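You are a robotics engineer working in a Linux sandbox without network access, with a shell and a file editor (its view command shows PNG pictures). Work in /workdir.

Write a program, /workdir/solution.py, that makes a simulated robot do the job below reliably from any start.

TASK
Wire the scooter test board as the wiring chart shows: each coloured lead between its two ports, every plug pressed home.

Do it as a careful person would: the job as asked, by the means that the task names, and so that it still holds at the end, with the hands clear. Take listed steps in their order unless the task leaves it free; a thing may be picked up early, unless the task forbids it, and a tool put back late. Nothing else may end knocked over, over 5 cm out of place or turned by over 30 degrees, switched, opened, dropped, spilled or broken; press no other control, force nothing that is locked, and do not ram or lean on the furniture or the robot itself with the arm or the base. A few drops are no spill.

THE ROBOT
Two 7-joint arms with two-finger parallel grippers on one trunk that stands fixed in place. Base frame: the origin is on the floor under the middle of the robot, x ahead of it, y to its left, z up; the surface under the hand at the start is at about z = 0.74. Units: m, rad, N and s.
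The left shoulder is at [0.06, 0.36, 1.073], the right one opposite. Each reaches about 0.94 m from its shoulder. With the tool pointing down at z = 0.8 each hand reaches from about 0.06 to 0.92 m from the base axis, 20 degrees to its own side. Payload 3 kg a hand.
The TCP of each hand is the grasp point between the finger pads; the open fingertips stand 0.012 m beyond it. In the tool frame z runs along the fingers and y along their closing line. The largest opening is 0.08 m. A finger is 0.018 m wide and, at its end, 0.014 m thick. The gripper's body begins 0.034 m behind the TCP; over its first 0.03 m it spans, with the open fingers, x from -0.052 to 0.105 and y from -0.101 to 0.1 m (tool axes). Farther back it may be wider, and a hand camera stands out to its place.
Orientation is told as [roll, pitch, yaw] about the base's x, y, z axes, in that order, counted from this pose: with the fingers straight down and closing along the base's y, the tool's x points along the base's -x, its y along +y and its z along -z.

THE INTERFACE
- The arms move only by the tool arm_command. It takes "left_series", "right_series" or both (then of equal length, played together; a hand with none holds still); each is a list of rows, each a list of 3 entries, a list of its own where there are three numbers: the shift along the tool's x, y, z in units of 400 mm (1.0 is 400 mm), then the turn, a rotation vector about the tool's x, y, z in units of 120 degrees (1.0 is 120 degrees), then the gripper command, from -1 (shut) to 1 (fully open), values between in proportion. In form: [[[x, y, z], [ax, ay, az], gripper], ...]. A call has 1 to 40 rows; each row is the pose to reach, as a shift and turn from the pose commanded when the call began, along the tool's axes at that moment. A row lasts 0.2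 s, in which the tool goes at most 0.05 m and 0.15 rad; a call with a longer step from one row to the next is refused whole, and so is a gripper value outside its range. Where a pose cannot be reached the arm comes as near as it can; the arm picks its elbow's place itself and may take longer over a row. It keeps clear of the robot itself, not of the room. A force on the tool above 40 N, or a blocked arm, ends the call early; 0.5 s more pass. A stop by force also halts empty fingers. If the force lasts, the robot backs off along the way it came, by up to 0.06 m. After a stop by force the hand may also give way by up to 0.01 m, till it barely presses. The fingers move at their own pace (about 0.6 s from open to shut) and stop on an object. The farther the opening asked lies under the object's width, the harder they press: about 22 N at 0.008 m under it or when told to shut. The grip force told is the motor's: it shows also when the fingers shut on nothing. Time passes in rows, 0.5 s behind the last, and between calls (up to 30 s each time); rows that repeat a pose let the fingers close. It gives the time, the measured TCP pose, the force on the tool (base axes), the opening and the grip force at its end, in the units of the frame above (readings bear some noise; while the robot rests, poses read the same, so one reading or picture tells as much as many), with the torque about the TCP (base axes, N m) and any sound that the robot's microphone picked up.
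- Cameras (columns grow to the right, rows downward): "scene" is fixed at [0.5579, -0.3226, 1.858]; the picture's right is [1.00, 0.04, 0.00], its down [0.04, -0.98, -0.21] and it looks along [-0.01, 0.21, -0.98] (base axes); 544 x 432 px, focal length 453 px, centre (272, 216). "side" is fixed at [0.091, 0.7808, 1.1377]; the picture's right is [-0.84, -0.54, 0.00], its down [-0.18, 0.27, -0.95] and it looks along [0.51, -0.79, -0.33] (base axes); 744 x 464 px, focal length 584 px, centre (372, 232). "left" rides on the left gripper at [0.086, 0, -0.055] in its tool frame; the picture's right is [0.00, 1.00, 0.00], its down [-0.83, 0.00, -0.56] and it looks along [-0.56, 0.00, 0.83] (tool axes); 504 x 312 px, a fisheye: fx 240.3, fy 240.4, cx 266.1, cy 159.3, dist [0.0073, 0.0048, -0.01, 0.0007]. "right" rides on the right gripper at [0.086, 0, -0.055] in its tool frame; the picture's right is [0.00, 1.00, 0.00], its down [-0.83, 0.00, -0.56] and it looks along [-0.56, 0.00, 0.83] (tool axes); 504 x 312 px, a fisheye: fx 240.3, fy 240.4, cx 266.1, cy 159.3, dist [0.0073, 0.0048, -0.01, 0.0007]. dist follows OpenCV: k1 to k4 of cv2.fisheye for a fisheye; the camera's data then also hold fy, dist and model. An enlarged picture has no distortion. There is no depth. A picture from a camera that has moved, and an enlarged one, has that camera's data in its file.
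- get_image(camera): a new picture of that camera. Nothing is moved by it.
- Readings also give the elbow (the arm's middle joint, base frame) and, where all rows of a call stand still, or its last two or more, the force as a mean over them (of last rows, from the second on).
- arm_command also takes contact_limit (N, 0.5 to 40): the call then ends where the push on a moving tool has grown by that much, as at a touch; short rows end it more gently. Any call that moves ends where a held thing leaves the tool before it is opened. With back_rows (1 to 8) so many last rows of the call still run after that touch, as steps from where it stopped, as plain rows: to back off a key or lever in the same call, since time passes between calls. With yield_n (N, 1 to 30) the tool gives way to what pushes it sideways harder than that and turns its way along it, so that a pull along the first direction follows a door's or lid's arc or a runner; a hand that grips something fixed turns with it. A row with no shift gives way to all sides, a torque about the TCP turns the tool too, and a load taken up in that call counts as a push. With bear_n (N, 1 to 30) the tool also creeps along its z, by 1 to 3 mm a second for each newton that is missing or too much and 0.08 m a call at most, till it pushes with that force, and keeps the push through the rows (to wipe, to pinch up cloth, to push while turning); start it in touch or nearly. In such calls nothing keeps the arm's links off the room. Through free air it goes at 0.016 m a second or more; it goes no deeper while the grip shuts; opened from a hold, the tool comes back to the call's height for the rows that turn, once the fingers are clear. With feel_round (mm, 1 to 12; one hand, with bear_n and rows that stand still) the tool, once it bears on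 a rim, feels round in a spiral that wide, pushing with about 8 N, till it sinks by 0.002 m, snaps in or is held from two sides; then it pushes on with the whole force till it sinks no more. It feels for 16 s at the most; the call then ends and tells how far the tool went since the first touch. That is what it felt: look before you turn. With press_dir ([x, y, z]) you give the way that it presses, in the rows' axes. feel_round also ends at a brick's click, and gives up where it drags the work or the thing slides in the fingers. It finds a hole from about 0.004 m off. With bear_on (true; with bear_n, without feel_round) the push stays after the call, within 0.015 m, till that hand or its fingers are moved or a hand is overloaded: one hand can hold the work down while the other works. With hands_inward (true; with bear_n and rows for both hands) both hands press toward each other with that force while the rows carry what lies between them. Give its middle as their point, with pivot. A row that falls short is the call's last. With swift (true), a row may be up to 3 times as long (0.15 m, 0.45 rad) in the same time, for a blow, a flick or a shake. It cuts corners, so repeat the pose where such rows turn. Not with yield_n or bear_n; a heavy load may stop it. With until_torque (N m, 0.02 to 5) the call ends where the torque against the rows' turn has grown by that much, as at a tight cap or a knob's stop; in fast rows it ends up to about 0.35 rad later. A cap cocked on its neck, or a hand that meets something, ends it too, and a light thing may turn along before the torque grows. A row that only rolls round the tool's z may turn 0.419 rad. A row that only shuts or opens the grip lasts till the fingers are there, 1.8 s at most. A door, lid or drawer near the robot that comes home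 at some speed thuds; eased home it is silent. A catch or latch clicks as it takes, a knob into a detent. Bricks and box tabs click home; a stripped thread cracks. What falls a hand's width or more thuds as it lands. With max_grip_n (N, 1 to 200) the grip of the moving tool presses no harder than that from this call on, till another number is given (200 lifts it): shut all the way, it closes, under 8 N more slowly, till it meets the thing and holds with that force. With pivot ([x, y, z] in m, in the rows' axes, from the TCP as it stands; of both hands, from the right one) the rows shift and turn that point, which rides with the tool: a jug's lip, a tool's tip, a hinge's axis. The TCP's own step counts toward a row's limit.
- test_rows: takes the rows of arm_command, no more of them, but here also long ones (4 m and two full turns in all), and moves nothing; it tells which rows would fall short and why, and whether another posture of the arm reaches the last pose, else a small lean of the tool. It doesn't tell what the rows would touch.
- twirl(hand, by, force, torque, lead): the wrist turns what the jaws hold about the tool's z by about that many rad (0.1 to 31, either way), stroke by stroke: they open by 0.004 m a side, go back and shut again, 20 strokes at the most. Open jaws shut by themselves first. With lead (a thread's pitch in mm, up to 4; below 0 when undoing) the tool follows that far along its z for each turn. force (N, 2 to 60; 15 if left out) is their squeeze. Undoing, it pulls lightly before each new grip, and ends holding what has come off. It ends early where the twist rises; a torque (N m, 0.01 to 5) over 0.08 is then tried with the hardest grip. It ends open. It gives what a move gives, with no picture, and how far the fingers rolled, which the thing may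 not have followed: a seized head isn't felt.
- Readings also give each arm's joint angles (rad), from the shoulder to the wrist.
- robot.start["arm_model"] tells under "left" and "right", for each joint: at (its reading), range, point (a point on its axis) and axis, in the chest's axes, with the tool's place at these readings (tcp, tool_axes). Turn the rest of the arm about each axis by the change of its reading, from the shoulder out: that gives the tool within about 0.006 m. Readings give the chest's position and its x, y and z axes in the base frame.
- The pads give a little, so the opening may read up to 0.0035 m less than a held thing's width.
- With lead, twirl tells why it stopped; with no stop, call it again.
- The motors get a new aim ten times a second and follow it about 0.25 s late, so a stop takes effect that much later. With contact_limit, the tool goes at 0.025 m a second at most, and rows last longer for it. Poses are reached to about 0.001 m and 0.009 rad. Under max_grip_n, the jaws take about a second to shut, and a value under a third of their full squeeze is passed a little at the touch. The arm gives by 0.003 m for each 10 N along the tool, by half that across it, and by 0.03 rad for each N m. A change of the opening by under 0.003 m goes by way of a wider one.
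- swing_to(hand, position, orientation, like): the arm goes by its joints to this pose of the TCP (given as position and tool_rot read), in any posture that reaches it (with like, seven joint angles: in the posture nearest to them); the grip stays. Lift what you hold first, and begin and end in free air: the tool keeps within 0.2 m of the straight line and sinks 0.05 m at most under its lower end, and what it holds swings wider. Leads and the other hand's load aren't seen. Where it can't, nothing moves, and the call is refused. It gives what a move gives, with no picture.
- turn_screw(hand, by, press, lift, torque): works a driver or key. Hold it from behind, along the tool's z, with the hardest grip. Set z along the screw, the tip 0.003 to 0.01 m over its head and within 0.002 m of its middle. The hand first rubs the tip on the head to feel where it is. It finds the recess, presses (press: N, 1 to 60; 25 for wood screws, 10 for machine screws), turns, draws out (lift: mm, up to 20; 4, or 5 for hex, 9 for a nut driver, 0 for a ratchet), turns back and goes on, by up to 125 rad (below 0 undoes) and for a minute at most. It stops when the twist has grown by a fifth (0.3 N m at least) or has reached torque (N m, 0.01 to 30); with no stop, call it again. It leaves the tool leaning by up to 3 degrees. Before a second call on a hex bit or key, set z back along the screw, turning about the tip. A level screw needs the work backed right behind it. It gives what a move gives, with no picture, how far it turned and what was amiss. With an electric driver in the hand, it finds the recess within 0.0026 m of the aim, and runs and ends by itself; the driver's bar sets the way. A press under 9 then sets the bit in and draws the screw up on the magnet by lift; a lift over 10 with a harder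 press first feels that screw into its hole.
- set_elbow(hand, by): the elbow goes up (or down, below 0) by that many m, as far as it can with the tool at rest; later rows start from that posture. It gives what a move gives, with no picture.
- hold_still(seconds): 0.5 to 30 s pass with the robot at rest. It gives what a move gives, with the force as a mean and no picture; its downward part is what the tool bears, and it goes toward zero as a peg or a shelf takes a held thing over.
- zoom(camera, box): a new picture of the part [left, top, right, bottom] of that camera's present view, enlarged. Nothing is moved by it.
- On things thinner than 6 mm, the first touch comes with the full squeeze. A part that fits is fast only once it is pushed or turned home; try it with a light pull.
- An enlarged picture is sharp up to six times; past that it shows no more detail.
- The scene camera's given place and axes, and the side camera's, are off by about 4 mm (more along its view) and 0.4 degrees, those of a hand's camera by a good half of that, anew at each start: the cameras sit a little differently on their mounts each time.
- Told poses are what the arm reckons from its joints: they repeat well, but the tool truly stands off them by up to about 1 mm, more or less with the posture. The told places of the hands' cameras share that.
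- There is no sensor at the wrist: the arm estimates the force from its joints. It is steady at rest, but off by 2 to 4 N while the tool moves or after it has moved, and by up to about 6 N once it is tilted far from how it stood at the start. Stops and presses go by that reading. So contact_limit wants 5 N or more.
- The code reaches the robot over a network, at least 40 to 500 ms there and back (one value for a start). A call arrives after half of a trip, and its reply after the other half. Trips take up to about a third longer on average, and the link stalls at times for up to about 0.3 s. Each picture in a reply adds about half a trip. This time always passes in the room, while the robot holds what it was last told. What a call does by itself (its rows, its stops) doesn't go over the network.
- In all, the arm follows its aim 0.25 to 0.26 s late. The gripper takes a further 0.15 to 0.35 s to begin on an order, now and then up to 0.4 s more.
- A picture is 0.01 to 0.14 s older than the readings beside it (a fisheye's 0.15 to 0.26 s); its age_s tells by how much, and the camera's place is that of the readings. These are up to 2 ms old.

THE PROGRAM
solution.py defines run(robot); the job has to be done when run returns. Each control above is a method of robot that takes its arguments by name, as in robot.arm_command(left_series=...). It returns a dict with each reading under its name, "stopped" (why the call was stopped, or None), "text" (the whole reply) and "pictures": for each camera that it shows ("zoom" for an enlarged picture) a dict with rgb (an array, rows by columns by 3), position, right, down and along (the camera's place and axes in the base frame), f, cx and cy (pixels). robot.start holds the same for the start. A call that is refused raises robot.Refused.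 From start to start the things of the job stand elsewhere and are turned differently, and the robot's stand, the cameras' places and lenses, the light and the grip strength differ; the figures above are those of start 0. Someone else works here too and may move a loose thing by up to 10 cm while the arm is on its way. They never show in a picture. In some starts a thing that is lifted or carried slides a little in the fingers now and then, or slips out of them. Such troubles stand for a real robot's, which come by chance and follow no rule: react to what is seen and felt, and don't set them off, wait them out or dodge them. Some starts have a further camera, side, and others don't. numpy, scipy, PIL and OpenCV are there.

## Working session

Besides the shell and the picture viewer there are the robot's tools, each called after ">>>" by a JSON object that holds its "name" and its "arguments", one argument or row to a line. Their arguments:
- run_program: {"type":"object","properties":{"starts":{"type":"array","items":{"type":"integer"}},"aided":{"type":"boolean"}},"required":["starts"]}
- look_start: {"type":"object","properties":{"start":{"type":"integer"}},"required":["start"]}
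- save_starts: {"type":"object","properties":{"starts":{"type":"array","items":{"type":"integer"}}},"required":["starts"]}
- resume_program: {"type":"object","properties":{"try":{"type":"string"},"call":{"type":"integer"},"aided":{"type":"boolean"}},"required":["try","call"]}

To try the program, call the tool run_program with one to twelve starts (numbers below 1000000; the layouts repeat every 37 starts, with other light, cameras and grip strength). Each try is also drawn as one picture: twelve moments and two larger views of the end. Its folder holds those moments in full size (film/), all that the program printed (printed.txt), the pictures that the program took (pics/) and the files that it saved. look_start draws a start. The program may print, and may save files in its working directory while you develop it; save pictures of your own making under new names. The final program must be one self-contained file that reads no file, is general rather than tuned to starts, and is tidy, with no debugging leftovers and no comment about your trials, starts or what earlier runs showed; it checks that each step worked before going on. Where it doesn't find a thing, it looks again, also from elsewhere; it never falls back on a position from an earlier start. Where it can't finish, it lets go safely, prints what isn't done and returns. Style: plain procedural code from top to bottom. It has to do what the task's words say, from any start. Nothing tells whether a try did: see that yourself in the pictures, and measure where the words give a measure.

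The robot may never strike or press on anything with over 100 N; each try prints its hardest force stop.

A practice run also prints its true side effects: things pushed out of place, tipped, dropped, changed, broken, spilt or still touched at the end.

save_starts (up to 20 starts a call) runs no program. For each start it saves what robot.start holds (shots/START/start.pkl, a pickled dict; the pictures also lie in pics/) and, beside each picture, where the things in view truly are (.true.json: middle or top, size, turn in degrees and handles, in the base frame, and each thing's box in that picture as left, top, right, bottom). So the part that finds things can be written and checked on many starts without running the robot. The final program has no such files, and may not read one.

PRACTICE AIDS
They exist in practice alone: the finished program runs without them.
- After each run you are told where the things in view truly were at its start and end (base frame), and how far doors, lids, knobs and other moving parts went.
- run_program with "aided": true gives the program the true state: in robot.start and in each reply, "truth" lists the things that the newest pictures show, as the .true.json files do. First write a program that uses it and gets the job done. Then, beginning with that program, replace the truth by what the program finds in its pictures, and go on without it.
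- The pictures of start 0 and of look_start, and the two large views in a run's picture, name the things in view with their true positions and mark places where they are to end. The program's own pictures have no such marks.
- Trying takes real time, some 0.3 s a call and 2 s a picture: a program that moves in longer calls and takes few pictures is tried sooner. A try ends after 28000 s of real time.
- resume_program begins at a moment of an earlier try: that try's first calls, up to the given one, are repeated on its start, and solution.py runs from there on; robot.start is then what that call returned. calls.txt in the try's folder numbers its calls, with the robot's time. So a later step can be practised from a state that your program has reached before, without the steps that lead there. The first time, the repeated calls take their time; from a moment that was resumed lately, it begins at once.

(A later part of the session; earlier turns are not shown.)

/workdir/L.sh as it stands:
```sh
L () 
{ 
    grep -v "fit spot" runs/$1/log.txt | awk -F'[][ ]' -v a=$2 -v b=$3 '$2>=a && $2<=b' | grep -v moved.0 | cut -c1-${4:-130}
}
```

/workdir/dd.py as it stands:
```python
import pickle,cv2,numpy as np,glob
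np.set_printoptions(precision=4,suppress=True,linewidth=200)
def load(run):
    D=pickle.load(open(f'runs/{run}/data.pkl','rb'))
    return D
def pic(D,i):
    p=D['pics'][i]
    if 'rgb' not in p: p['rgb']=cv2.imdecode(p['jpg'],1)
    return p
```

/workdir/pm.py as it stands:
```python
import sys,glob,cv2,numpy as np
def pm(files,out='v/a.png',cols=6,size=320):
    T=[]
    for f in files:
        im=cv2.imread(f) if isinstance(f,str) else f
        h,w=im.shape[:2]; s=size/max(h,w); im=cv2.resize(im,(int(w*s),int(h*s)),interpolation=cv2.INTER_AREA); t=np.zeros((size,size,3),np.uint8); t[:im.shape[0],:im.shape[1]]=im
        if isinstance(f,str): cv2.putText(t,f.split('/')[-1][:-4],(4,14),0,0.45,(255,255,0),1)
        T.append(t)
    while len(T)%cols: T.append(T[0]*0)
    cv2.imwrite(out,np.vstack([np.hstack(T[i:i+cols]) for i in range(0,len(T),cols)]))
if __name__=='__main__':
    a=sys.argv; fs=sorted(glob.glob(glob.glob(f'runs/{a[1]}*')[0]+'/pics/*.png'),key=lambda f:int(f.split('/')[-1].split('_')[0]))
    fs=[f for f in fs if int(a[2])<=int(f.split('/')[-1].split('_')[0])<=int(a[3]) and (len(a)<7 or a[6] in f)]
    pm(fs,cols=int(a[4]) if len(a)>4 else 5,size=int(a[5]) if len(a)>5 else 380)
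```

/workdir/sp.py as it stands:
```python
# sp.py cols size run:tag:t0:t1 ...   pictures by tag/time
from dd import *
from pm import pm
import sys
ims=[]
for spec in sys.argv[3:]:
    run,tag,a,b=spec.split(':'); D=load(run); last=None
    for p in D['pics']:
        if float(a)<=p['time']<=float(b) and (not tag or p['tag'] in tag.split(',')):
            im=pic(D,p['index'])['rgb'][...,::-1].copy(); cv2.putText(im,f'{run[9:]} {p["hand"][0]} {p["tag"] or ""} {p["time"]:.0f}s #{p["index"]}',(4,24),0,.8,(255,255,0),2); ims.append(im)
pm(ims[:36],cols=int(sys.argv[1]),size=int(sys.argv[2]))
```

```bash
cd /workdir && grep -v "fit spot" runs/021_start41/log.txt | grep -v "moved 0" | grep -E "MISHAP|grasp|step|drag|down|cable|plug cost|pinch|fit table|in hand|fit cross" | awk -F'[][ ]' '$2>=150' | cut -c1-150 | head -150
```

```text
[150 260s 504r] step yellow {'left': 'cross', 'right': None} [0, 10]
[162 280s 551r] in hand right [-0.541  3.502] 104.4 deg 0.0115
[162 280s 551r] step yellow {'left': 'cable', 'right': 'cross'} [0, 10]
[165 287s 566r] step yellow {'left': None, 'right': 'cross'} [0, 10]
[170 295s 590r] fit cross yellow 0.84 [1.03 0.98 0.64] moved [ 0.  -1.5 -0.5] 4 deg err 0.7
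[170 295s 590r] in hand right [0.8346 2.7579] 100.6 deg 0.0115
[173 301s 599r] in hand left [ 0.3708 25.7836] 0.0 deg 0.0119
[175 304s 605r] step yellow {'left': 'along', 'right': None} [0, 10]
[188 323s 659r] in hand right [-0.2134  4.0926] 103.9 deg 0.0115
[188 323s 659r] step yellow {'left': 'along', 'right': 'cross'} [0, 10]
[191 328s 678r] in hand left [ 0.4713 25.4779] 1.1 deg 0.0119
[197 342s 718r] step yellow {'left': None, 'right': 'cross'} [10]
[202 349s 735r] fit cross yellow 0.91 [0.96 1.12 0.7 ] moved [-0.  -1.   0.2] 0 deg err 0.3
[202 349s 735r] in hand right [0.3406 3.2412] 103.6 deg 0.0115
[204 354s 740r] in hand left [ 0.4529 25.2969] 0.2 deg 0.0115
[206 357s 745r] step yellow {'left': 'along', 'right': None} [10]
[209 362s 762r] in hand left [-0.1336 24.6879] 0.7 deg 0.0115
[219 383s 797r] step orange {'left': None, 'right': None} [7, 8]
[225 386s 813r] plug cost 0.32
[225 386s 813r] grasp orange left 0.32 [-0.0793  0.2408 -0.0096] 3 None 0.022
[227 393s 818r] fit table orange 1.12 [1.14 1.11] moved [ 0.2 -0.3 -0.4] 1 deg err 1.2
[230 400s 824r] down -0.0002 [0.0, -0.9, -0.4]
[231 402s 825r] in hand left [-0.0512  7.7887] 93.1 deg 0.0115
[232 405s 832r] step orange {'left': 'cross', 'right': None} [7, 8]
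[237 413s 853r] fit cross orange 0.81 [1.04 0.77 0.7 ] moved [ 0.5  0.4 -0.2] 1 deg err 0.4
[237 413s 853r] in hand left [0.3832 7.6469] 94.0 deg 0.0115
[239 417s 858r] in hand right [ 0.1299 25.9525] -0.0 deg 0.0115
[241 420s 863r] step orange {'left': None, 'right': 'along'} [7, 8]
[254 439s 895r] in hand left [0.3376 3.5113] 104.1 deg 0.0119
[254 439s 895r] step orange {'left': 'cross', 'right': 'along'} [7, 8]
[257 443s 910r] in hand right [-0.4195 25.3796] -0.8 deg 0.0115
[264 458s 942r] step orange {'left': 'cross', 'right': None} [7]
[269 465s 956r] fit cross orange 0.72 [0.85 1.12 0.26] moved [-0.2 -0.9 -0.2] 2 deg err 1.0
[269 465s 956r] in hand left [-0.0959  4.3174] 101.9 deg 0.0119
[272 471s 963r] in hand right [-0.1869 24.8268] 0.0 deg 0.0119
[274 474s 968r] step orange {'left': None, 'right': 'along'} [7]
[277 479s 983r] in hand right [-0.7262 25.1808] -0.4 deg 0.0119
[287 501s 1023r] step blue {'left': None, 'right': None} [3, 5]
[291 504s 1034r] plug cost inf
[291 504s 1034r] pinch cost 2.14
[294 510s 1039r] step white {'left': None, 'right': None} [1, 11]
[298 513s 1049r] plug cost 0.01
[298 513s 1049r] grasp white right 0.01 [-0.0996 -0.2908 -0.0092] 10 None 0.022
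[300 518s 1054r] fit table white 1.23 [1.61 0.87] moved [-0.  -0.4  1.5] 1 deg 
[303 525s 1060r] down 0.0002 [0.4, -0.4, 1.3]
[304 526s 1062r] in hand right [-0.0761  8.1824] 99.8 deg 0.0115
[305 530s 1069r] step white {'left': None, 'right': 'cross'} [1, 11]
[310 538s 1089r] fit cross white 0.73 [1.02 0.75 0.53] moved [ 0.2  0.6 -1.6] 1 deg 
[310 538s 1089r] in hand right [0.7129 9.7237] 99.4 deg 0.0115
[312 543s 1094r] in hand left [ 0.0489 26.0372] -0.3 deg 0.0115
[314 546s 1100r] step white {'left': 'along', 'right': None} [1, 11]
[326 563s 1131r] in hand right [-0.337   3.9076] 104.0 deg 0.0115
[326 563s 1131r] step white {'left': 'along', 'right': 'cross'} [1, 11]
[329 568s 1149r] in hand left [ 0.1522 25.5325] 0.4 deg 0.0115
[337 584s 1196r] step white {'left': None, 'right': 'cross'} [11]
[342 591s 1212r] fit cross white 0.75 [0.91 0.72 0.69] moved [-0.1  0.2  0.4] 2 deg 
[342 591s 1212r] in hand right [-0.7952  3.8247] 102.4 deg 0.0115
[344 595s 1217r] in hand left [ 0.4596 24.2326] -0.3 deg 0.0119
[346 598s 1221r] step white {'left': 'along', 'right': None} [11]
[349 603s 1235r] in hand left [ 0.5085 25.3579] 0.6 deg 0.0119
[360 625s 1272r] step blue {'left': None, 'right': None} [3, 5]
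[364 628s 1282r] plug cost inf
[364 628s 1282r] pinch cost 2.73
[367 635s 1286r] step black {'left': None, 'right': None} [6, 17]
[371 638s 1295r] plug cost 0.01
[371 638s 1295r] grasp black left 0.01 [-0.0782  0.4682 -0.0092] 10 None 0.022
[373 643s 1300r] fit table black 0.77 [0.96 0.61] moved [-0.2 -0.  -0.4] 1 deg err 1.4
[376 650s 1305r] down 0.0000 [2.0, -0.4, -0.7]
[377 651s 1307r] in hand left [-0.4743  8.7669] 100.0 deg 0.0115
[378 655s 1315r] step black {'left': 'cross', 'right': None} [6, 17]
[383 662s 1339r] fit cross black 0.71 [0.86 0.89 0.5 ] moved [ 0.   0.2 -0.3] 1 deg err 0.7
[383 662s 1339r] in hand left [-0.1264  8.7668] 100.6 deg 0.0115
[387 669s 1350r] in hand right [-0.1274 24.916 ] -0.2 deg 0.0115
[389 672s 1355r] step black {'left': None, 'right': 'along'} [6, 17]
[402 690s 1396r] in hand left [-0.2956  4.2915] 104.2 deg 0.0119
[402 690s 1396r] step black {'left': 'cross', 'right': 'along'} [6, 17]
[405 695s 1415r] in hand right [-0.6106 25.3857] 1.0 deg 0.0115
[412 710s 1449r] step black {'left': 'cross', 'right': None} [6]
[417 716s 1466r] fit cross black 0.56 [0.6  0.92 0.22] moved [ 0.  -0.7 -1. ] 2 deg err 0.9
[417 716s 1466r] in hand left [-0.054   5.4942] 102.4 deg 0.0119
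[421 723s 1475r] in hand right [ 0.6632 24.9858] 0.1 deg 0.0119
[423 726s 1480r] step black {'left': None, 'right': 'along'} [6]
[426 731s 1498r] in hand right [ 0.0091 25.0869] 1.0 deg 0.0119
[436 752s 1542r] step blue {'left': None, 'right': None} [3, 5]
[440 755s 1551r] plug cost inf
[440 755s 1551r] pinch cost 2.16
[443 761s 1556r] step green {'left': None, 'right': None} [9, 15]
[447 764s 1567r] plug cost 0.00
[447 764s 1567r] grasp green right 0.00 [-0.1198 -0.2493 -0.0091] 10 None 0.022
[449 770s 1571r] fit table green 1.10 [1.41 0.82] moved [ 0.3 -0.7  1.8] 0 deg 
[452 776s 1577r] down -0.0003 [-0.6, -0.9, 1.3]
[453 778s 1579r] in hand right [0.1663 7.8976] 100.0 deg 0.0115
[454 781s 1586r] step green {'left': None, 'right': 'cross'} [9, 15]
[466 801s 1624r] in hand left [-0.1738  4.1219] 104.2 deg 0.0115
[466 801s 1624r] step green {'left': 'cross', 'right': 'cable'} [9, 15]
[469 807s 1636r] step green {'left': 'cross', 'right': None} [9, 15]
[474 814s 1658r] fit cross green 0.77 [0.97 1.   0.42] moved [-0.1  0.1  0.9] 3 deg 
[474 814s 1658r] in hand left [-0.7197  3.4331] 101.3 deg 0.0115
[476 819s 1664r] in hand right [-0.1016 24.4849] 0.3 deg 0.0119
[478 822s 1671r] step green {'left': None, 'right': 'along'} [9, 15]
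[489 838s 1712r] in hand left [0.14   4.1241] 104.1 deg 0.0115
[489 838s 1712r] step green {'left': 'cross', 'right': 'along'} [9, 15]
[492 842s 1727r] in hand right [-0.6001 25.1759] 1.5 deg 0.0119
[498 856s 1771r] step green {'left': 'cross', 'right': None} [15]
[503 863s 1789r] fit cross green 0.82 [0.89 1.28 0.36] moved [-0.4  0.2 -0.1] 0 deg 
[503 863s 1789r] in hand left [0.3448 4.0839] 104.5 deg 0.0115
[506 869s 1798r] in hand right [ 0.0558 25.2449] -0.3 deg 0.0115
[508 872s 1803r] step green {'left': None, 'right': 'along'} [15]
[511 877s 1820r] in hand right [-0.3085 25.3867] 0.9 deg 0.0115
[521 901s 1860r] step blue {'left': None, 'right': None} [3, 5]
[525 904s 1870r] plug cost inf
[525 904s 1870r] pinch cost 2.16
[528 910s 1875r] step blue {'left': None, 'right': None} [3, 5]
[532 913s 1885r] plug cost inf
[532 913s 1885r] pinch cost 2.73
[532 913s 1885r] grasp blue right 2.73 [ 0.0084 -0.4394 -0.0115] None (0.207, np.float64(-90.0)) 0.033
[534 922s 1891r] cable blue 0.93 [-0.  0.  0.]
[537 928s 1896r] down -0.0007 [-0.6, 0.3, 1.0]
[538 930s 1898r] drag 1.92 [-0.0564 -0.3919 -0.0115]
[544 965s 1974r] step blue {'left': None, 'right': None} [3, 5]
[548 972s 1986r] plug cost 1.71
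[548 972s 1986r] pinch cost 2.75
[548 972s 1986r] grasp blue right 1.71 [ 0.0036 -0.3533 -0.009 ] 10 None 0.022
[550 981s 1995r] fit table blue 1.24 [1.28 1.21] moved [-0.1 -0.   0.2] 0 deg 
[553 988s 2002r] down 0.0011 [0.5, -0.5, 3.9]
[554 989s 2005r] in hand right [0.4581 9.9462] 100.1 deg 0.0115
[555 993s 2013r] step blue {'left': None, 'right': 'cross'} [3, 5]
[560 1001s 2036r] fit cross blue 0.81 [1.09 0.87 0.61] moved [ 0.  -0.8  2. ] 7 deg 
[560 1001s 2036r] in hand right [-0.4622  8.0359] 107.4 deg 0.0115
[563 1006s 2045r] in hand left [-0.2461 24.6013] -0.0 deg 0.0119
[565 1009s 2053r] step blue {'left': 'along', 'right': None} [3, 5]
[580 1031s 2103r] in hand right [-0.0214  3.678 ] 103.8 deg 0.0115
[580 1031s 2103r] step blue {'left': 'along', 'right': 'cross'} [3, 5]
[583 1036s 2118r] in hand left [ 0.2731 23.598 ] 1.7 deg 0.0119
[590 1062s 2211r] MISHAP blue a move was stopped: stopped in row 1 (right hand): the held thing left the tool; the commanded pose is now the measured 
[593 1065s 2222r] step blue {'left': 'along', 'right': None} [3, 5]
[608 1089s 2290r] in hand right [0.6076 3.9354] 104.0 deg 0.0115
[608 1089s 2290r] step blue {'left': 'along', 'right': 'cross'} [3, 5]
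[611 1094s 2311r] in hand left [ 0.8271 21.8877] 0.3 deg 0.0119
[620 1111s 2376r] step blue {'left': None, 'right': 'cross'} [5]
[625 1118s 2394r] fit cross blue 0.33 [0.13 0.86 0.3 ] moved [-0.1 -0.9 -7.8] 1 deg 
[625 1118s 2395r] fit cross blue 0.80 [1.06 1.05 0.66] moved [ 0.5 -1.5  4.4] 58 deg 
[625 1118s 2395r] in hand right [-1.6812 -0.1606] 161.9 deg 0.0115
[625 1118s 2395r] MISHAP blue the plug does not sit well across the fingers
[628 1124s 2402r] step blue {'left': None, 'right': 'cable'} [5]
[630 1126s 2406r] step blue {'left': None, 'right': None} [5]
[636 1139s 2422r] MISHAP blue the left hand closed to 0.0000 m, which is not a along hold
[642 1147s 2434r] step blue {'left': None, 'right': None} [3, 5]
[648 1154s 2450r] plug cost 3.42
[648 1154s 2450r] pinch cost 26.59
```

```bash
cd /workdir && . L.sh; L 021_start41 580 690 210; grep -E "MISHAP|grasp|step|unplug|press|fit seated blue|real" runs/021_start41/log.txt | awk -F'[][ ]' '$2>=690' | cut -c1-140 | grep -v "step blue {'left': None, 'right': None} \[3, 5\]"
```

```text
[580 1031s 2103r] in hand right [-0.0214  3.678 ] 103.8 deg 0.0115
[580 1031s 2103r] step blue {'left': 'along', 'right': 'cross'} [3, 5]
[583 1036s 2118r] fit along blue 0.67 [0.93 0.48] moved [-0.5  0.5  1. ] 2 deg 
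[583 1036s 2118r] in hand left [ 0.2731 23.598 ] 1.7 deg 0.0119
[584 1036s 2121r] socket 3 [-0.3401  0.287 ]
[588 1058s 2197r]     None ['the left tool went since the first touch: [0.0043, -0.0001, 0.0139]'] ('left', [0.7074, 0.0483, 0.8177], [-0.5, -5.8, 5.6], 0.0119, [0.394, 0.867, 0.082, 1.412, -0.143, 0.911, 0.492
[589 1061s 2207r] insert 3 [ 6.0896 -1.9462 13.2995] [1.3, -2.2, 5.3] None [False, False]
[590 1062s 2211r]     stopped in row 1 (right hand): the held thing left the tool; the commanded pose is now the measured one [] ('left', [0.7084, 0.052, 0.7955], [0.6, -0.8, 2.3], 0.0119, [0.403, 0.913, 0.07, 
[590 1062s 2211r] MISHAP blue a move was stopped: stopped in row 1 (right hand): the held thing left the tool; the commanded pose is now the measured one
[593 1065s 2222r] step blue {'left': 'along', 'right': None} [3, 5]
[603 1081s 2267r] fit hang blue 1.24 [1.28 1.36] moved [  2.2 -47.7  -3.8] 8 deg 
[604 1081s 2271r] fit hang2 blue 1.43 [1.35 1.51] moved [-0.1 -0.  -0.2] 0 deg 
[604 1081s 2271r] hanging [ 0.0015 -0.0477  0.0345] [-0.0038 -0.1449 -0.9894]
[608 1089s 2290r] in hand right [0.6076 3.9354] 104.0 deg 0.0115
[608 1089s 2290r] step blue {'left': 'along', 'right': 'cross'} [3, 5]
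[611 1094s 2311r] fit along blue 0.59 [0.74 0.59] moved [-0.6  0.5  1.7] 2 deg 
[611 1094s 2311r] in hand left [ 0.8271 21.8877] 0.3 deg 0.0119
[612 1094s 2315r] socket 3 [-0.4444  0.2697]
[617 1104s 2351r]     stopped in row 8 (left hand): it sank and bears again, or is held from two sides; the commanded pose is now th ['the left tool went since the first touch: [0.0007, -0.0008, -0.0081]'] ('le
[618 1107s 2361r] insert 3 [ 1.2877 -1.3375  0.1098] [-6.8, 2.6, 22.1] snap [True, False]
[620 1111s 2376r]     None ['heard: pop'] ('left', [0.6926, 0.1017, 0.9211], [0.1, 0.5, 1.0], 0.022, [0.284, 0.571, 0.12, 1.656, -0.077, 0.916, 0.417])
[620 1111s 2376r] step blue {'left': None, 'right': 'cross'} [5]
[625 1118s 2394r] fit cross blue 0.33 [0.13 0.86 0.3 ] moved [-0.1 -0.9 -7.8] 1 deg 
[625 1118s 2395r] fit cross blue 0.80 [1.06 1.05 0.66] moved [ 0.5 -1.5  4.4] 58 deg 
[625 1118s 2395r] in hand right [-1.6812 -0.1606] 161.9 deg 0.0115
[625 1118s 2395r] MISHAP blue the plug does not sit well across the fingers
[628 1124s 2402r] step blue {'left': None, 'right': 'cable'} [5]
[630 1126s 2406r] step blue {'left': None, 'right': None} [5]
[630 1126s 2406r] unplug 3
[636 1139s 2422r] MISHAP blue the left hand closed to 0.0000 m, which is not a along hold
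[642 1147s 2434r] step blue {'left': None, 'right': None} [3, 5]
[647 1154s 2447r] spot blue 0.89 0.78 4.3 43 [-0.0097  0.0966  0.0078]
[648 1154s 2450r] spot blue 0.65 0.37 0.8 3 [0.0246 0.0812 0.001 ]
[648 1154s 2450r] plug cost 3.42
[648 1154s 2450r] pinch cost 26.59
[648 1154s 2450r] grasp blue left 3.42 [-0.0105  0.0969  0.0157] 10 None 0.022
[650 1160s 2455r] fit table blue 0.52 [0.91 0.16] moved [-0.8  3.1  3.5] 2 deg 
[650 1160s 2455r] MISHAP blue the plug is no longer where it was seen
[656 1168s 2462r] step blue {'left': None, 'right': None} [3, 5]
[659 1171s 2469r] spot blue 0.86 0.77 5.0 43 [-0.0095  0.0958  0.0067]
[659 1171s 2469r] plug cost 4.76
[659 1171s 2470r] pinch cost 22.30
[659 1171s 2470r] grasp blue left 4.76 [-0.0106  0.0962  0.0146] 10 None 0.022
[661 1176s 2474r] fit table blue 0.51 [0.91 0.12] moved [-0.3  0.9  0.8] 1 deg 
[661 1176s 2474r] MISHAP blue the plug is no longer where it was seen
[670 1188s 2484r] step blue {'left': None, 'right': None} [3, 5]
[673 1191s 2491r] spot blue 0.85 0.75 0.0 1 [-0.0092  0.0956  0.0071]
[678 1199s 2501r] spot blue 1.66 0.78 24.2 43 [-0.0074  0.0953  0.0061]
[679 1199s 2503r] spot blue 1.32 0.75 27.0 43 [ 0.0576 -0.0969  0.0082]
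[679 1199s 2503r] plug cost inf
[679 1199s 2504r] pinch cost 3.56
[679 1199s 2504r] grasp blue left 3.56 [0.0011 0.0356 0.0125] None (0.222, np.float64(-90.0)) 0.013
[681 1206s 2507r] cable blue 0.79 [-0.0092 -0.0024  0.    ]
[684 1213s 2513r] down -0.0003 [1.5, -1.1, 0.7]
[685 1215s 2514r] MISHAP blue the left hand closed to 0.0000 m, which is not a cable hold
[700 1234s 2538r] grasp blue left 4.32 [-0.0035  0.0611  0.0125] None (0.198, np.float64(-90.0)) 0.013
[702 1241s 2542r] MISHAP blue the cable is no longer where it was seen
[718 1262s 2569r] grasp blue left 5.61 [0.0009 0.0367 0.0125] None (0.222, np.float64(-90.0)) 0.013
[724 1277s 2582r] MISHAP blue the left hand closed to 0.0000 m, which is not a cable hold
[740 1298s 2612r] grasp blue left 6.08 [-0.0024  0.0567  0.0125] None (0.20400000000000001, np.float64(-90.0)) 0.013
[742 1305s 2616r] MISHAP blue the cable is no longer where it was seen
[752 1317s 2631r] grasp blue left 6.37 [-0.0101  0.096   0.0154] 10 None 0.022
[754 1323s 2636r] MISHAP blue the plug is no longer where it was seen
[764 1336s 2644r] step red {'left': None, 'right': None} [12, 13]
[768 1339s 2653r] grasp red right 0.03 [-0.1334 -0.3549 -0.0086] 10 None 0.022
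[775 1356s 2668r] step red {'left': None, 'right': 'cross'} [12, 13]
[784 1371s 2692r] step red {'left': 'along', 'right': None} [12, 13]
[796 1388s 2721r] step red {'left': 'along', 'right': 'cross'} [12, 13]
[805 1408s 2779r] step red {'left': None, 'right': 'cross'} [13]
[814 1422s 2805r] step red {'left': 'along', 'right': None} [13]
[827 1453s 2878r] step purple {'left': None, 'right': None} [14, 16]
[831 1456s 2888r] grasp purple left 0.00 [-0.099   0.3111 -0.0091] 10 None 0.022
[838 1473s 2904r] step purple {'left': 'cross', 'right': None} [14, 16]
[847 1488s 2933r] step purple {'left': None, 'right': 'along'} [14, 16]
[860 1507s 2968r] step purple {'left': 'cross', 'right': 'along'} [14, 16]
[869 1526s 3021r] step purple {'left': 'cross', 'right': None} [14]
[879 1541s 3051r] step purple {'left': None, 'right': 'along'} [14]
[902 1586s 3142r] press again 2
[911 1614s 3218r] pressed [ 0.0038 -0.0001  0.0241]
[936 1648s 3270r] grasp blue left 12.62 [0.0114 0.1005 0.0125] None (0.186, np.float64(-90.0)) 0.033
[941 1660s 3289r] MISHAP blue the fingers met something on the way down
[957 1678s 3327r] grasp blue left 9.88 [0.0142 0.0924 0.0125] None (0.255, np.float64(90.0)) 0.013
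[962 1690s 3347r] MISHAP blue the fingers met something on the way down
[977 1708s 3386r] grasp blue left 10.86 [0.0045 0.1136 0.0125] None (0.20400000000000001, np.float64(-90.0)) 0.033
[982 1720s 3403r] MISHAP blue the fingers met something on the way down
[997 1738s 3435r] grasp blue left 12.89 [0.0052 0.1139 0.0125] None (0.20400000000000001, np.float64(-90.0)) 0.033
[1002 1750s 3449r] MISHAP blue the fingers met something on the way down
[1017 1769s 3477r] grasp blue left 13.28 [0.0117 0.0899 0.0125] None (0.255, np.float64(90.0)) 0.023
[1022 1782s 3493r] MISHAP blue the fingers met something on the way down
[1040 1806s 3527r] grasp blue left 15.30 [ 0.011  -0.0203  0.0125] None (0.249, np.float64(-90.0)) 0.013
[1045 1819s 3544r] MISHAP blue the fingers met something on the way down
[1060 1839s 3571r] grasp blue left 15.21 [0.0106 0.0897 0.0125] None (0.255, np.float64(90.0)) 0.013
[1065 1852s 3585r] MISHAP blue the fingers met something on the way down
[1081 1870s 3617r] grasp blue left 14.88 [0.0027 0.1119 0.0125] None (0.20400000000000001, np.float64(-90.0)) 0.023
[1086 1882s 3628r] MISHAP blue the fingers met something on the way down
[1103 1902s 3664r] grasp blue left 16.18 [0.0118 0.0927 0.0125] None (0.249, np.float64(90.0)) 0.013
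[1108 1915s 3681r] MISHAP blue the fingers met something on the way down
[1123 1933s 3707r] grasp blue left 15.48 [0.0035 0.1145 0.0125] None (0.20400000000000001, np.float64(-90.0)) 0.023
[1128 1944s 3716r] MISHAP blue the fingers met something on the way down
[1172 2013s 3800r] grasp blue left 18.17 [ 0.0119 -0.0271  0.0125] None (0.261, np.float64(-90.0)) 0.013
[1179 2030s 3826r] step blue {'left': 'cable', 'right': None} [3, 5]
[1193 2053s 3860r] step blue {'left': 'cable', 'right': 'cross'} [3, 5]
[1196 2058s 3866r] step blue {'left': None, 'right': 'cross'} [3, 5]
[1205 2074s 3888r] step blue {'left': 'along', 'right': None} [3, 5]
[1217 2091s 3913r] step blue {'left': 'along', 'right': 'cross'} [3, 5]
[1228 2112s 3979r] step blue {'left': None, 'right': 'cross'} [5]
[1239 2130s 4005r] step blue {'left': 'along', 'right': None} [5]
[1260 2169s 4081r] fit seated blue 0.67 [0.74 0.61] moved [0.1 0.  0.5] 0 deg 
[1265 2181s 4097r] fit seated blue 0.77 [1.   0.77] moved [1.2 0.2 0.4] 3 deg 
[1267 2186s 4102r] real time 4101.851984024048
```

View /workdir/runs/021_start41/film.png

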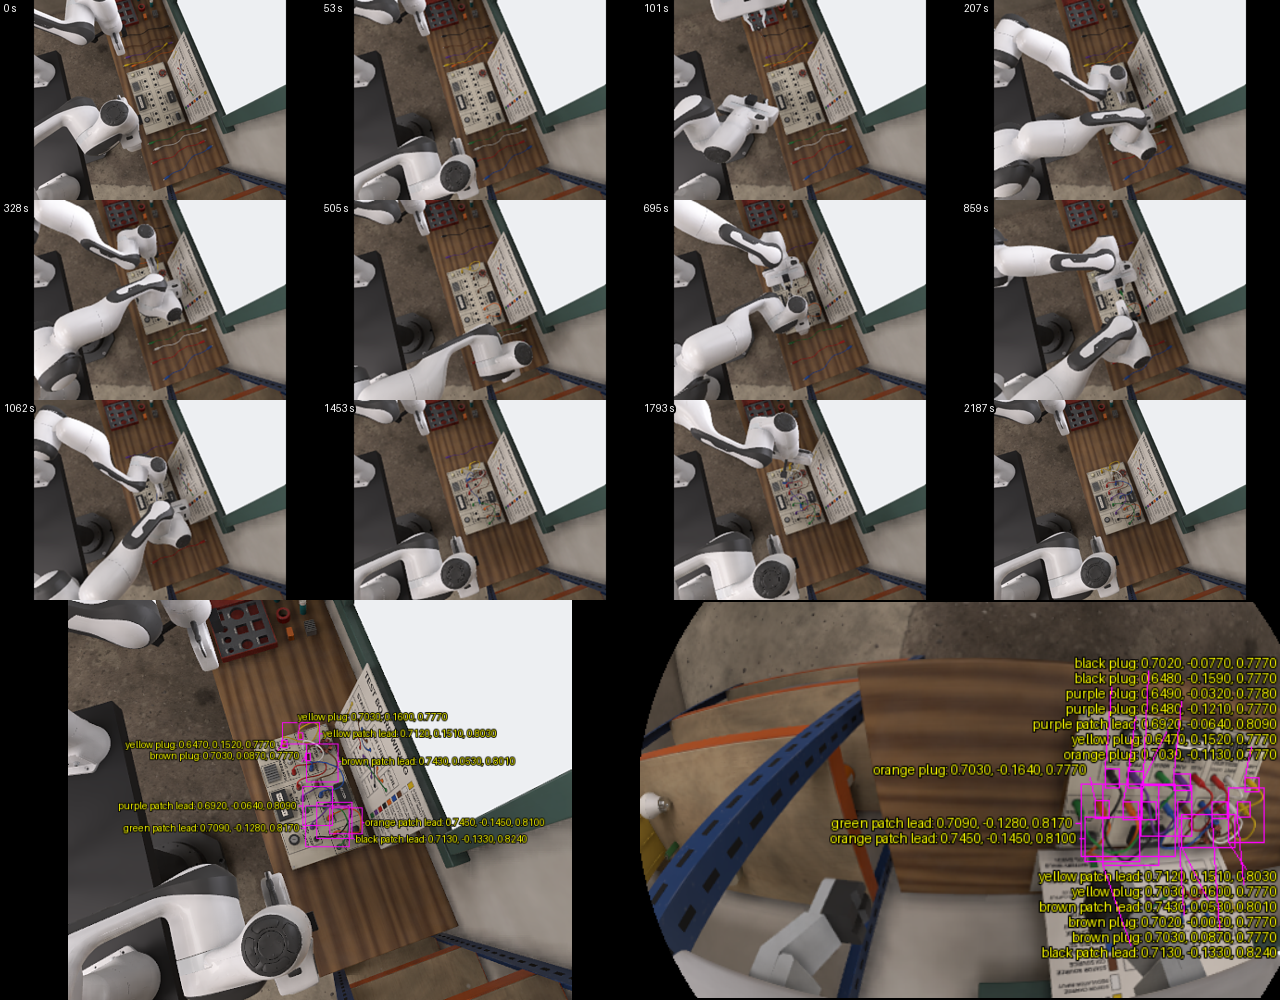

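```bash
cd /workdir && python3 sp.py 5 380 021_start41::985:1120
```

```text
(no output)
```

View /workdir/v/a.png

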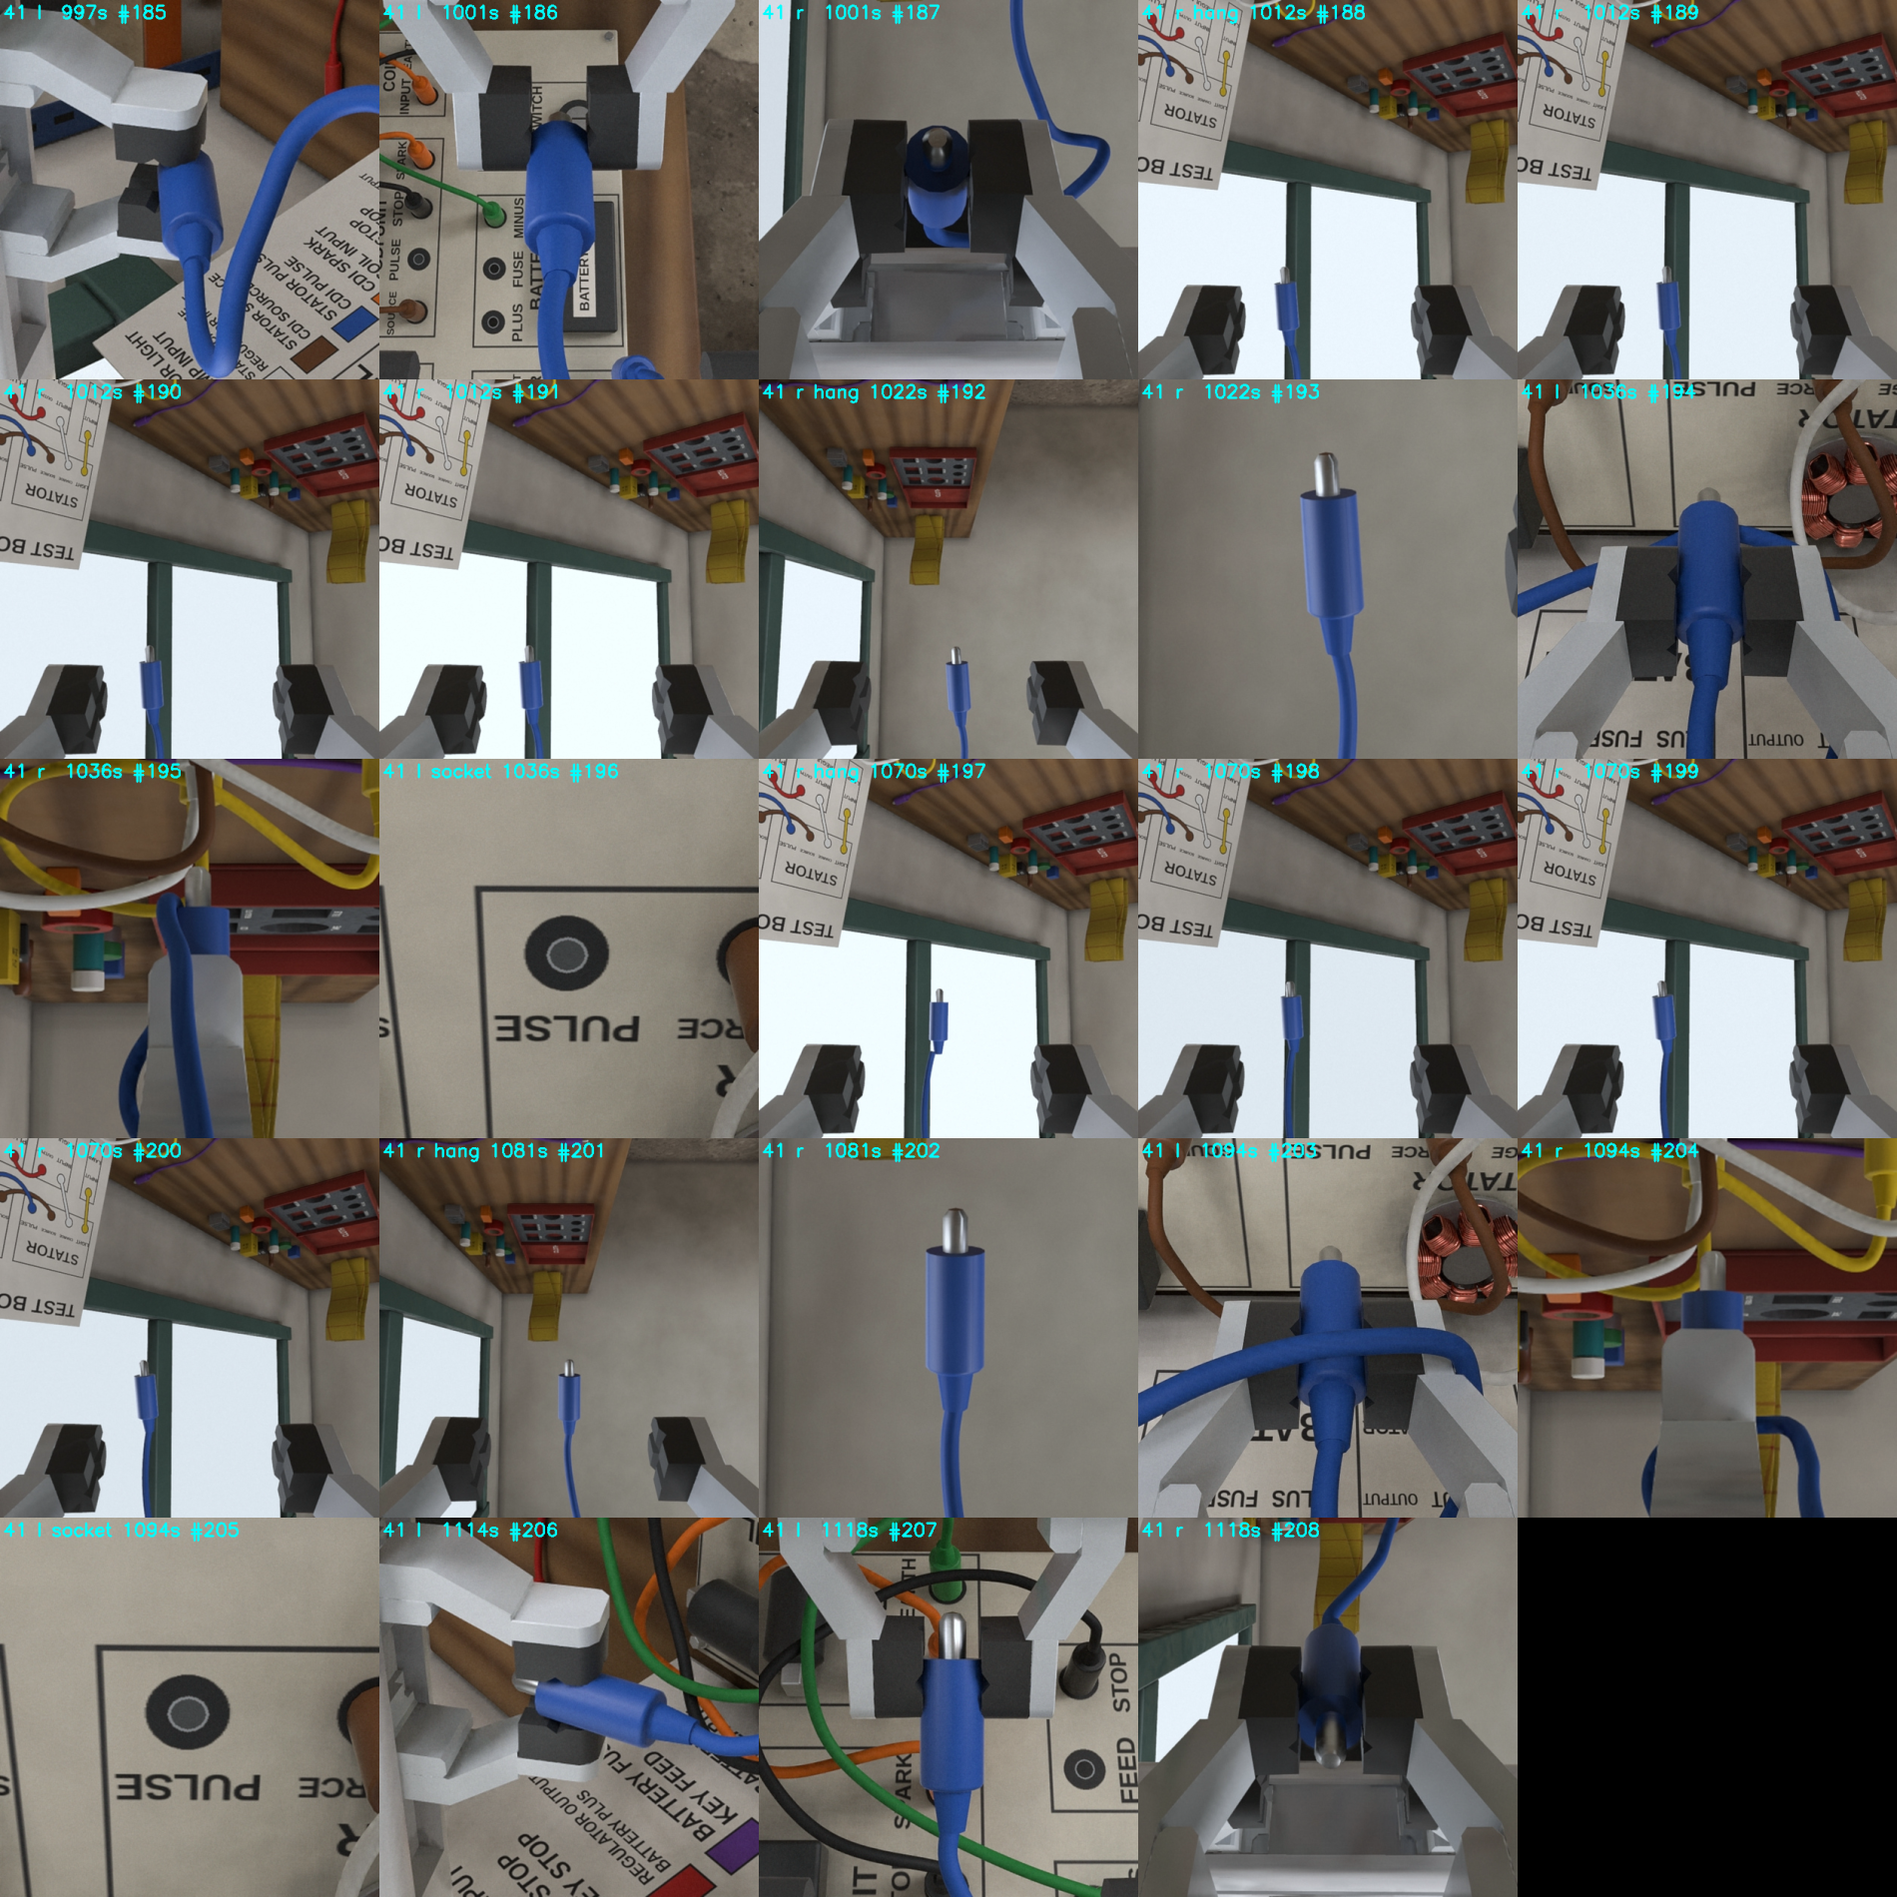

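```bash
cd /workdir && cat dd.py pm.py sf.py && cat > sa.py <<'E'
# sa.py cols size tag which(0/1) parity runs...  : one picture of each fit
from dd import *
from pm import pm
import sys
ims=[]
tag,which,par=sys.argv[3],int(sys.argv[4]),sys.argv[5]
for run in sys.argv[6:]:
    D=load(run)
    for f in D['fits']:
        if f['tag']!=tag: continue
        p=D['pics'][f['pics'][which]]
        first=f['colour'] not in p['seated'].values()
        if par!='a' and first!=(par=='1'): continue
        im=pic(D,p['index'])['rgb'][...,::-1].copy(); cv2.putText(im,f'{run[9:]} {p["hand"][0]} {p["time"]:.0f}',(4,44),0,1.5,(255,255,0),3); ims.append(im)
pm(ims,cols=int(sys.argv[1]),size=int(sys.argv[2]))
E
python3 sa.py 12 160 along 0 1 $(ls runs | grep ^021)
```

```text
import pickle,cv2,numpy as np,glob
np.set_printoptions(precision=4,suppress=True,linewidth=200)
def load(run):
    D=pickle.load(open(f'runs/{run}/data.pkl','rb'))
    return D
def pic(D,i):
    p=D['pics'][i]
    if 'rgb' not in p: p['rgb']=cv2.imdecode(p['jpg'],1)
    return p
import sys,glob,cv2,numpy as np
def pm(files,out='v/a.png',cols=6,size=320):
    T=[]
    for f in files:
        im=cv2.imread(f) if isinstance(f,str) else f
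        h,w=im.shape[:2]; s=size/max(h,w); im=cv2.resize(im,(int(w*s),int(h*s)),interpolation=cv2.INTER_AREA); t=np.zeros((size,size,3),np.uint8); t[:im.shape[0],:im.shape[1]]=im
        if isinstance(f,str): cv2.putText(t,f.split('/')[-1][:-4],(4,14),0,0.45,(255,255,0),1)
        T.append(t)
    while len(T)%cols: T.append(T[0]*0)
    cv2.imwrite(out,np.vstack([np.hstack(T[i:i+cols]) for i in range(0,len(T),cols)]))
if __name__=='__main__':
    a=sys.argv; fs=sorted(glob.glob(glob.glob(f'runs/{a[1]}*')[0]+'/pics/*.png'),key=lambda f:int(f.split('/')[-1].split('_')[0]))
    fs=[f for f in fs if int(a[2])<=int(f.split('/')[-1].split('_')[0])<=int(a[3]) and (len(a)<7 or a[6] in f)]
    pm(fs,cols=int(a[4]) if len(a)>4 else 5,size=int(a[5]) if len(a)>5 else 380)
# sf.py RUN tag colour [from to] [full] : show fits
from t_fit import *
def fits(run,tag=None,colour=None):
    D=load(run); return D,[f for f in D['fits'] if (tag is None or f['tag'] in tag.split(',')) and (colour is None or f['colour'] in colour.split(','))]
def whole(p,q,text):
    im=p['rgb'][:,:,::-1].copy(); draw(p,q,(0,255,0),im); cv2.putText(im,text,(4,24),0,.8,(255,255,0),2); return im
if __name__=='__main__':
    ims=[]
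    for spec in sys.argv[3:]:
        run,tag,col,a,b=spec.split(':'); D,F=fits(run,tag,col or None)
        for f in F[int(a):int(b)]:
            for i in f['pics']: ims.append(whole(pic(D,i),f['plug'],f'{run[9:]} {f["tag"]} {D["pics"][i]["time"]:.0f}s {f["score"]:.2f}'))
    pm(ims,cols=int(sys.argv[1]),size=int(sys.argv[2]))
```

View /workdir/v/a.png

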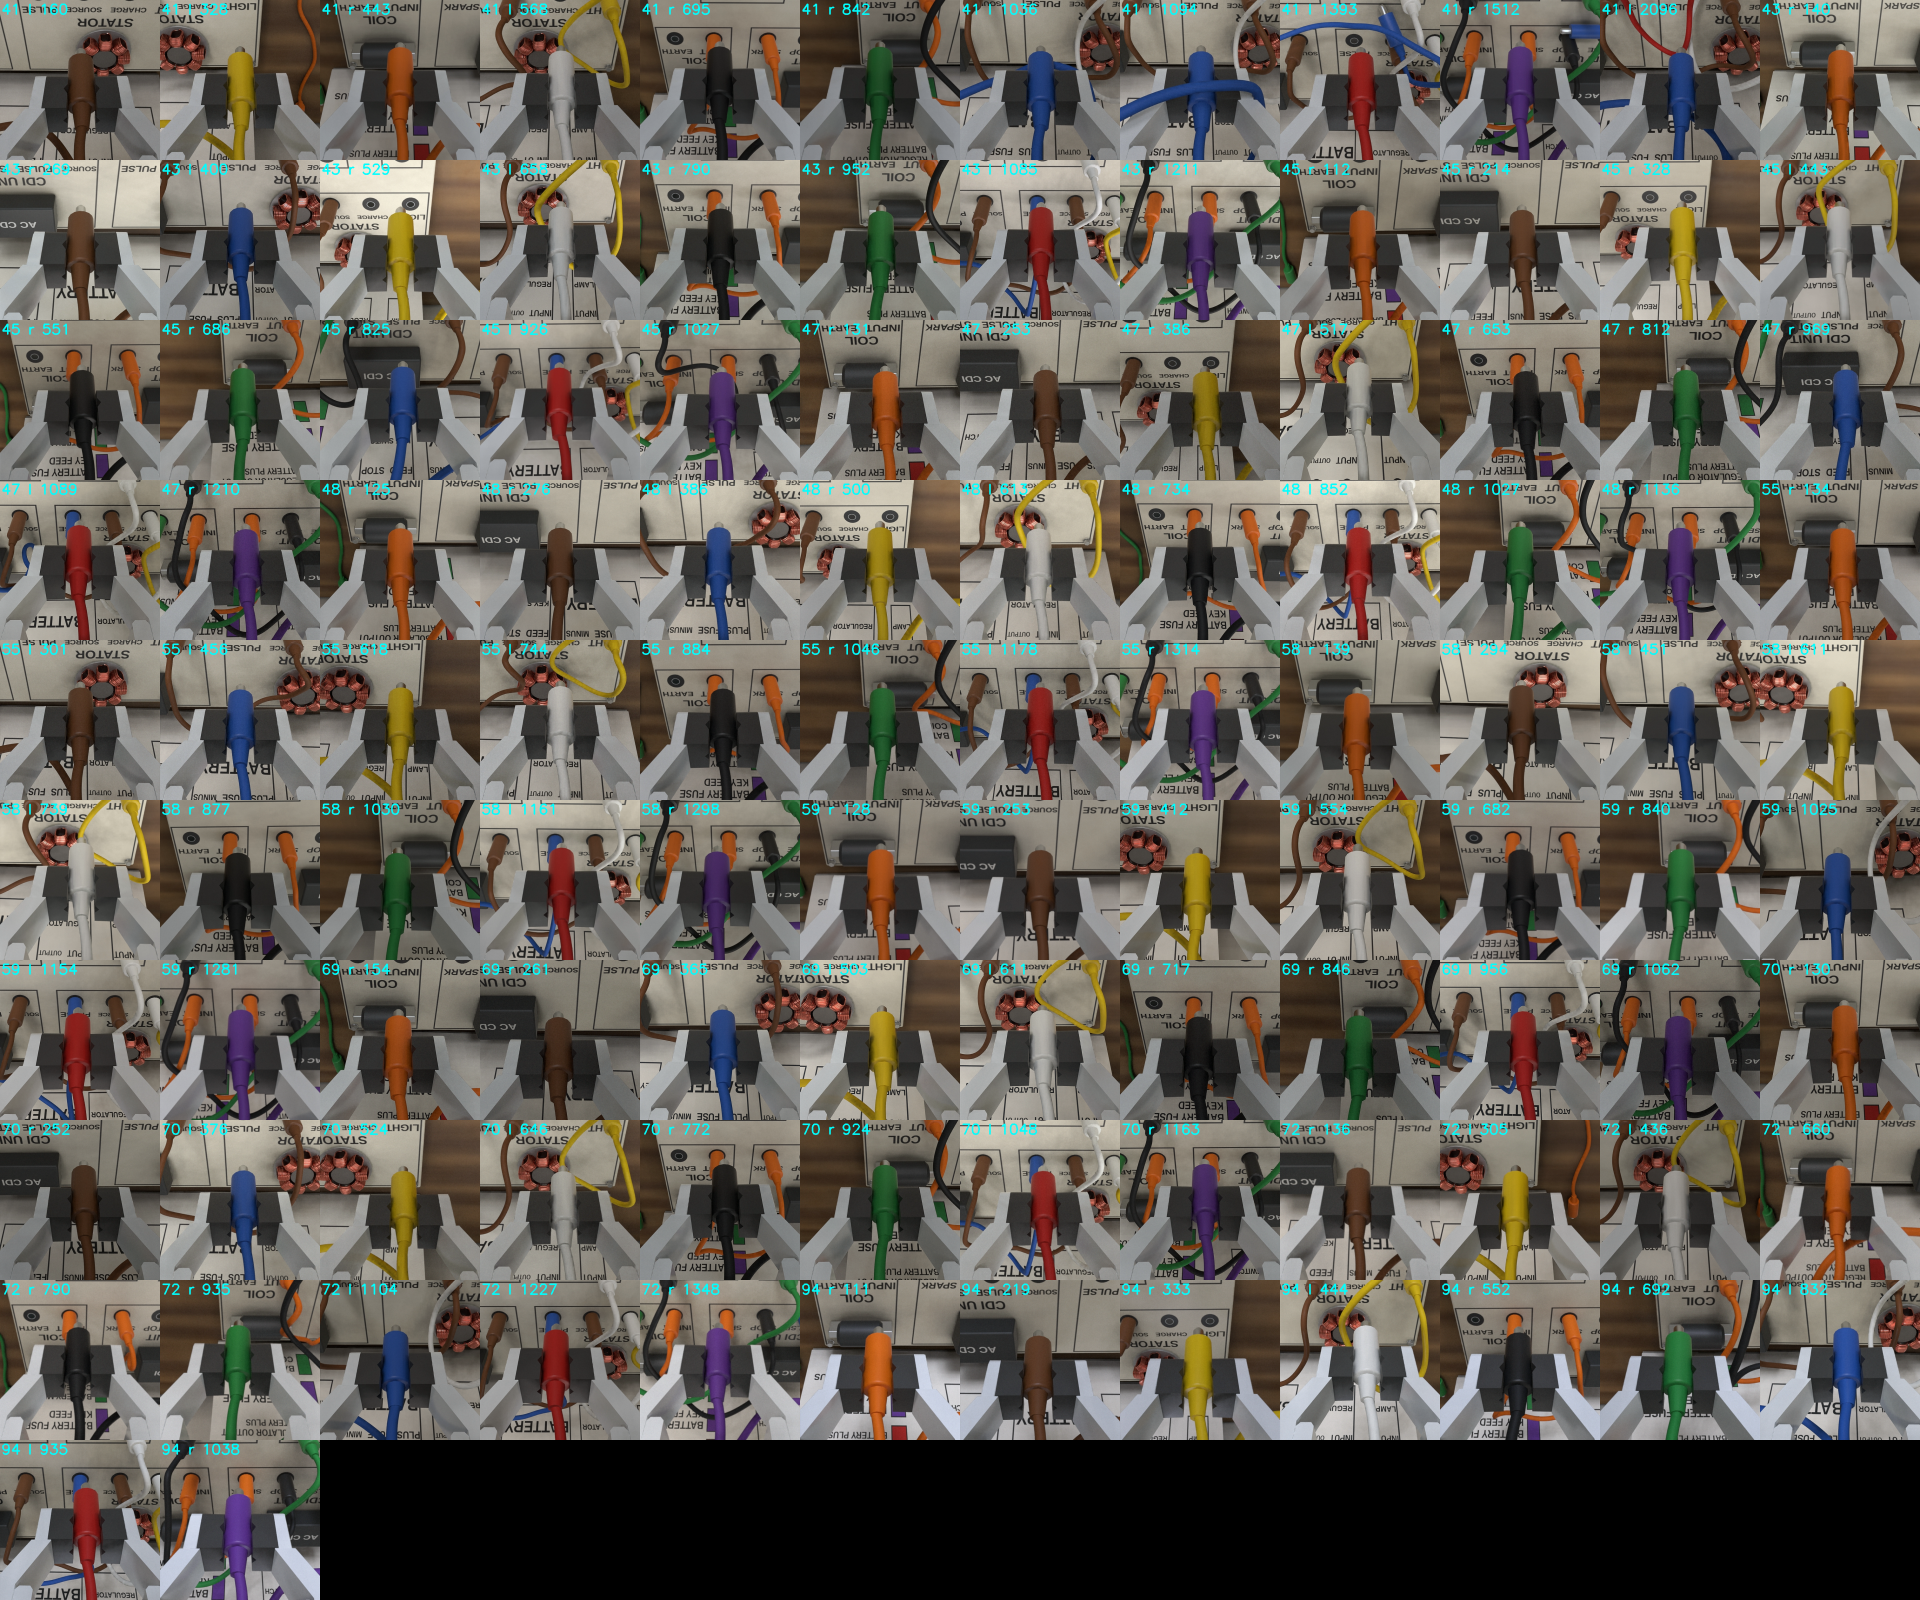

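```bash
cd /workdir && python3 sp.py 4 480 021_start41:survey:905:975 021_start41::920:925 021_start41::978:982 021_start41::2058:2100
```

```text
(no output)
```

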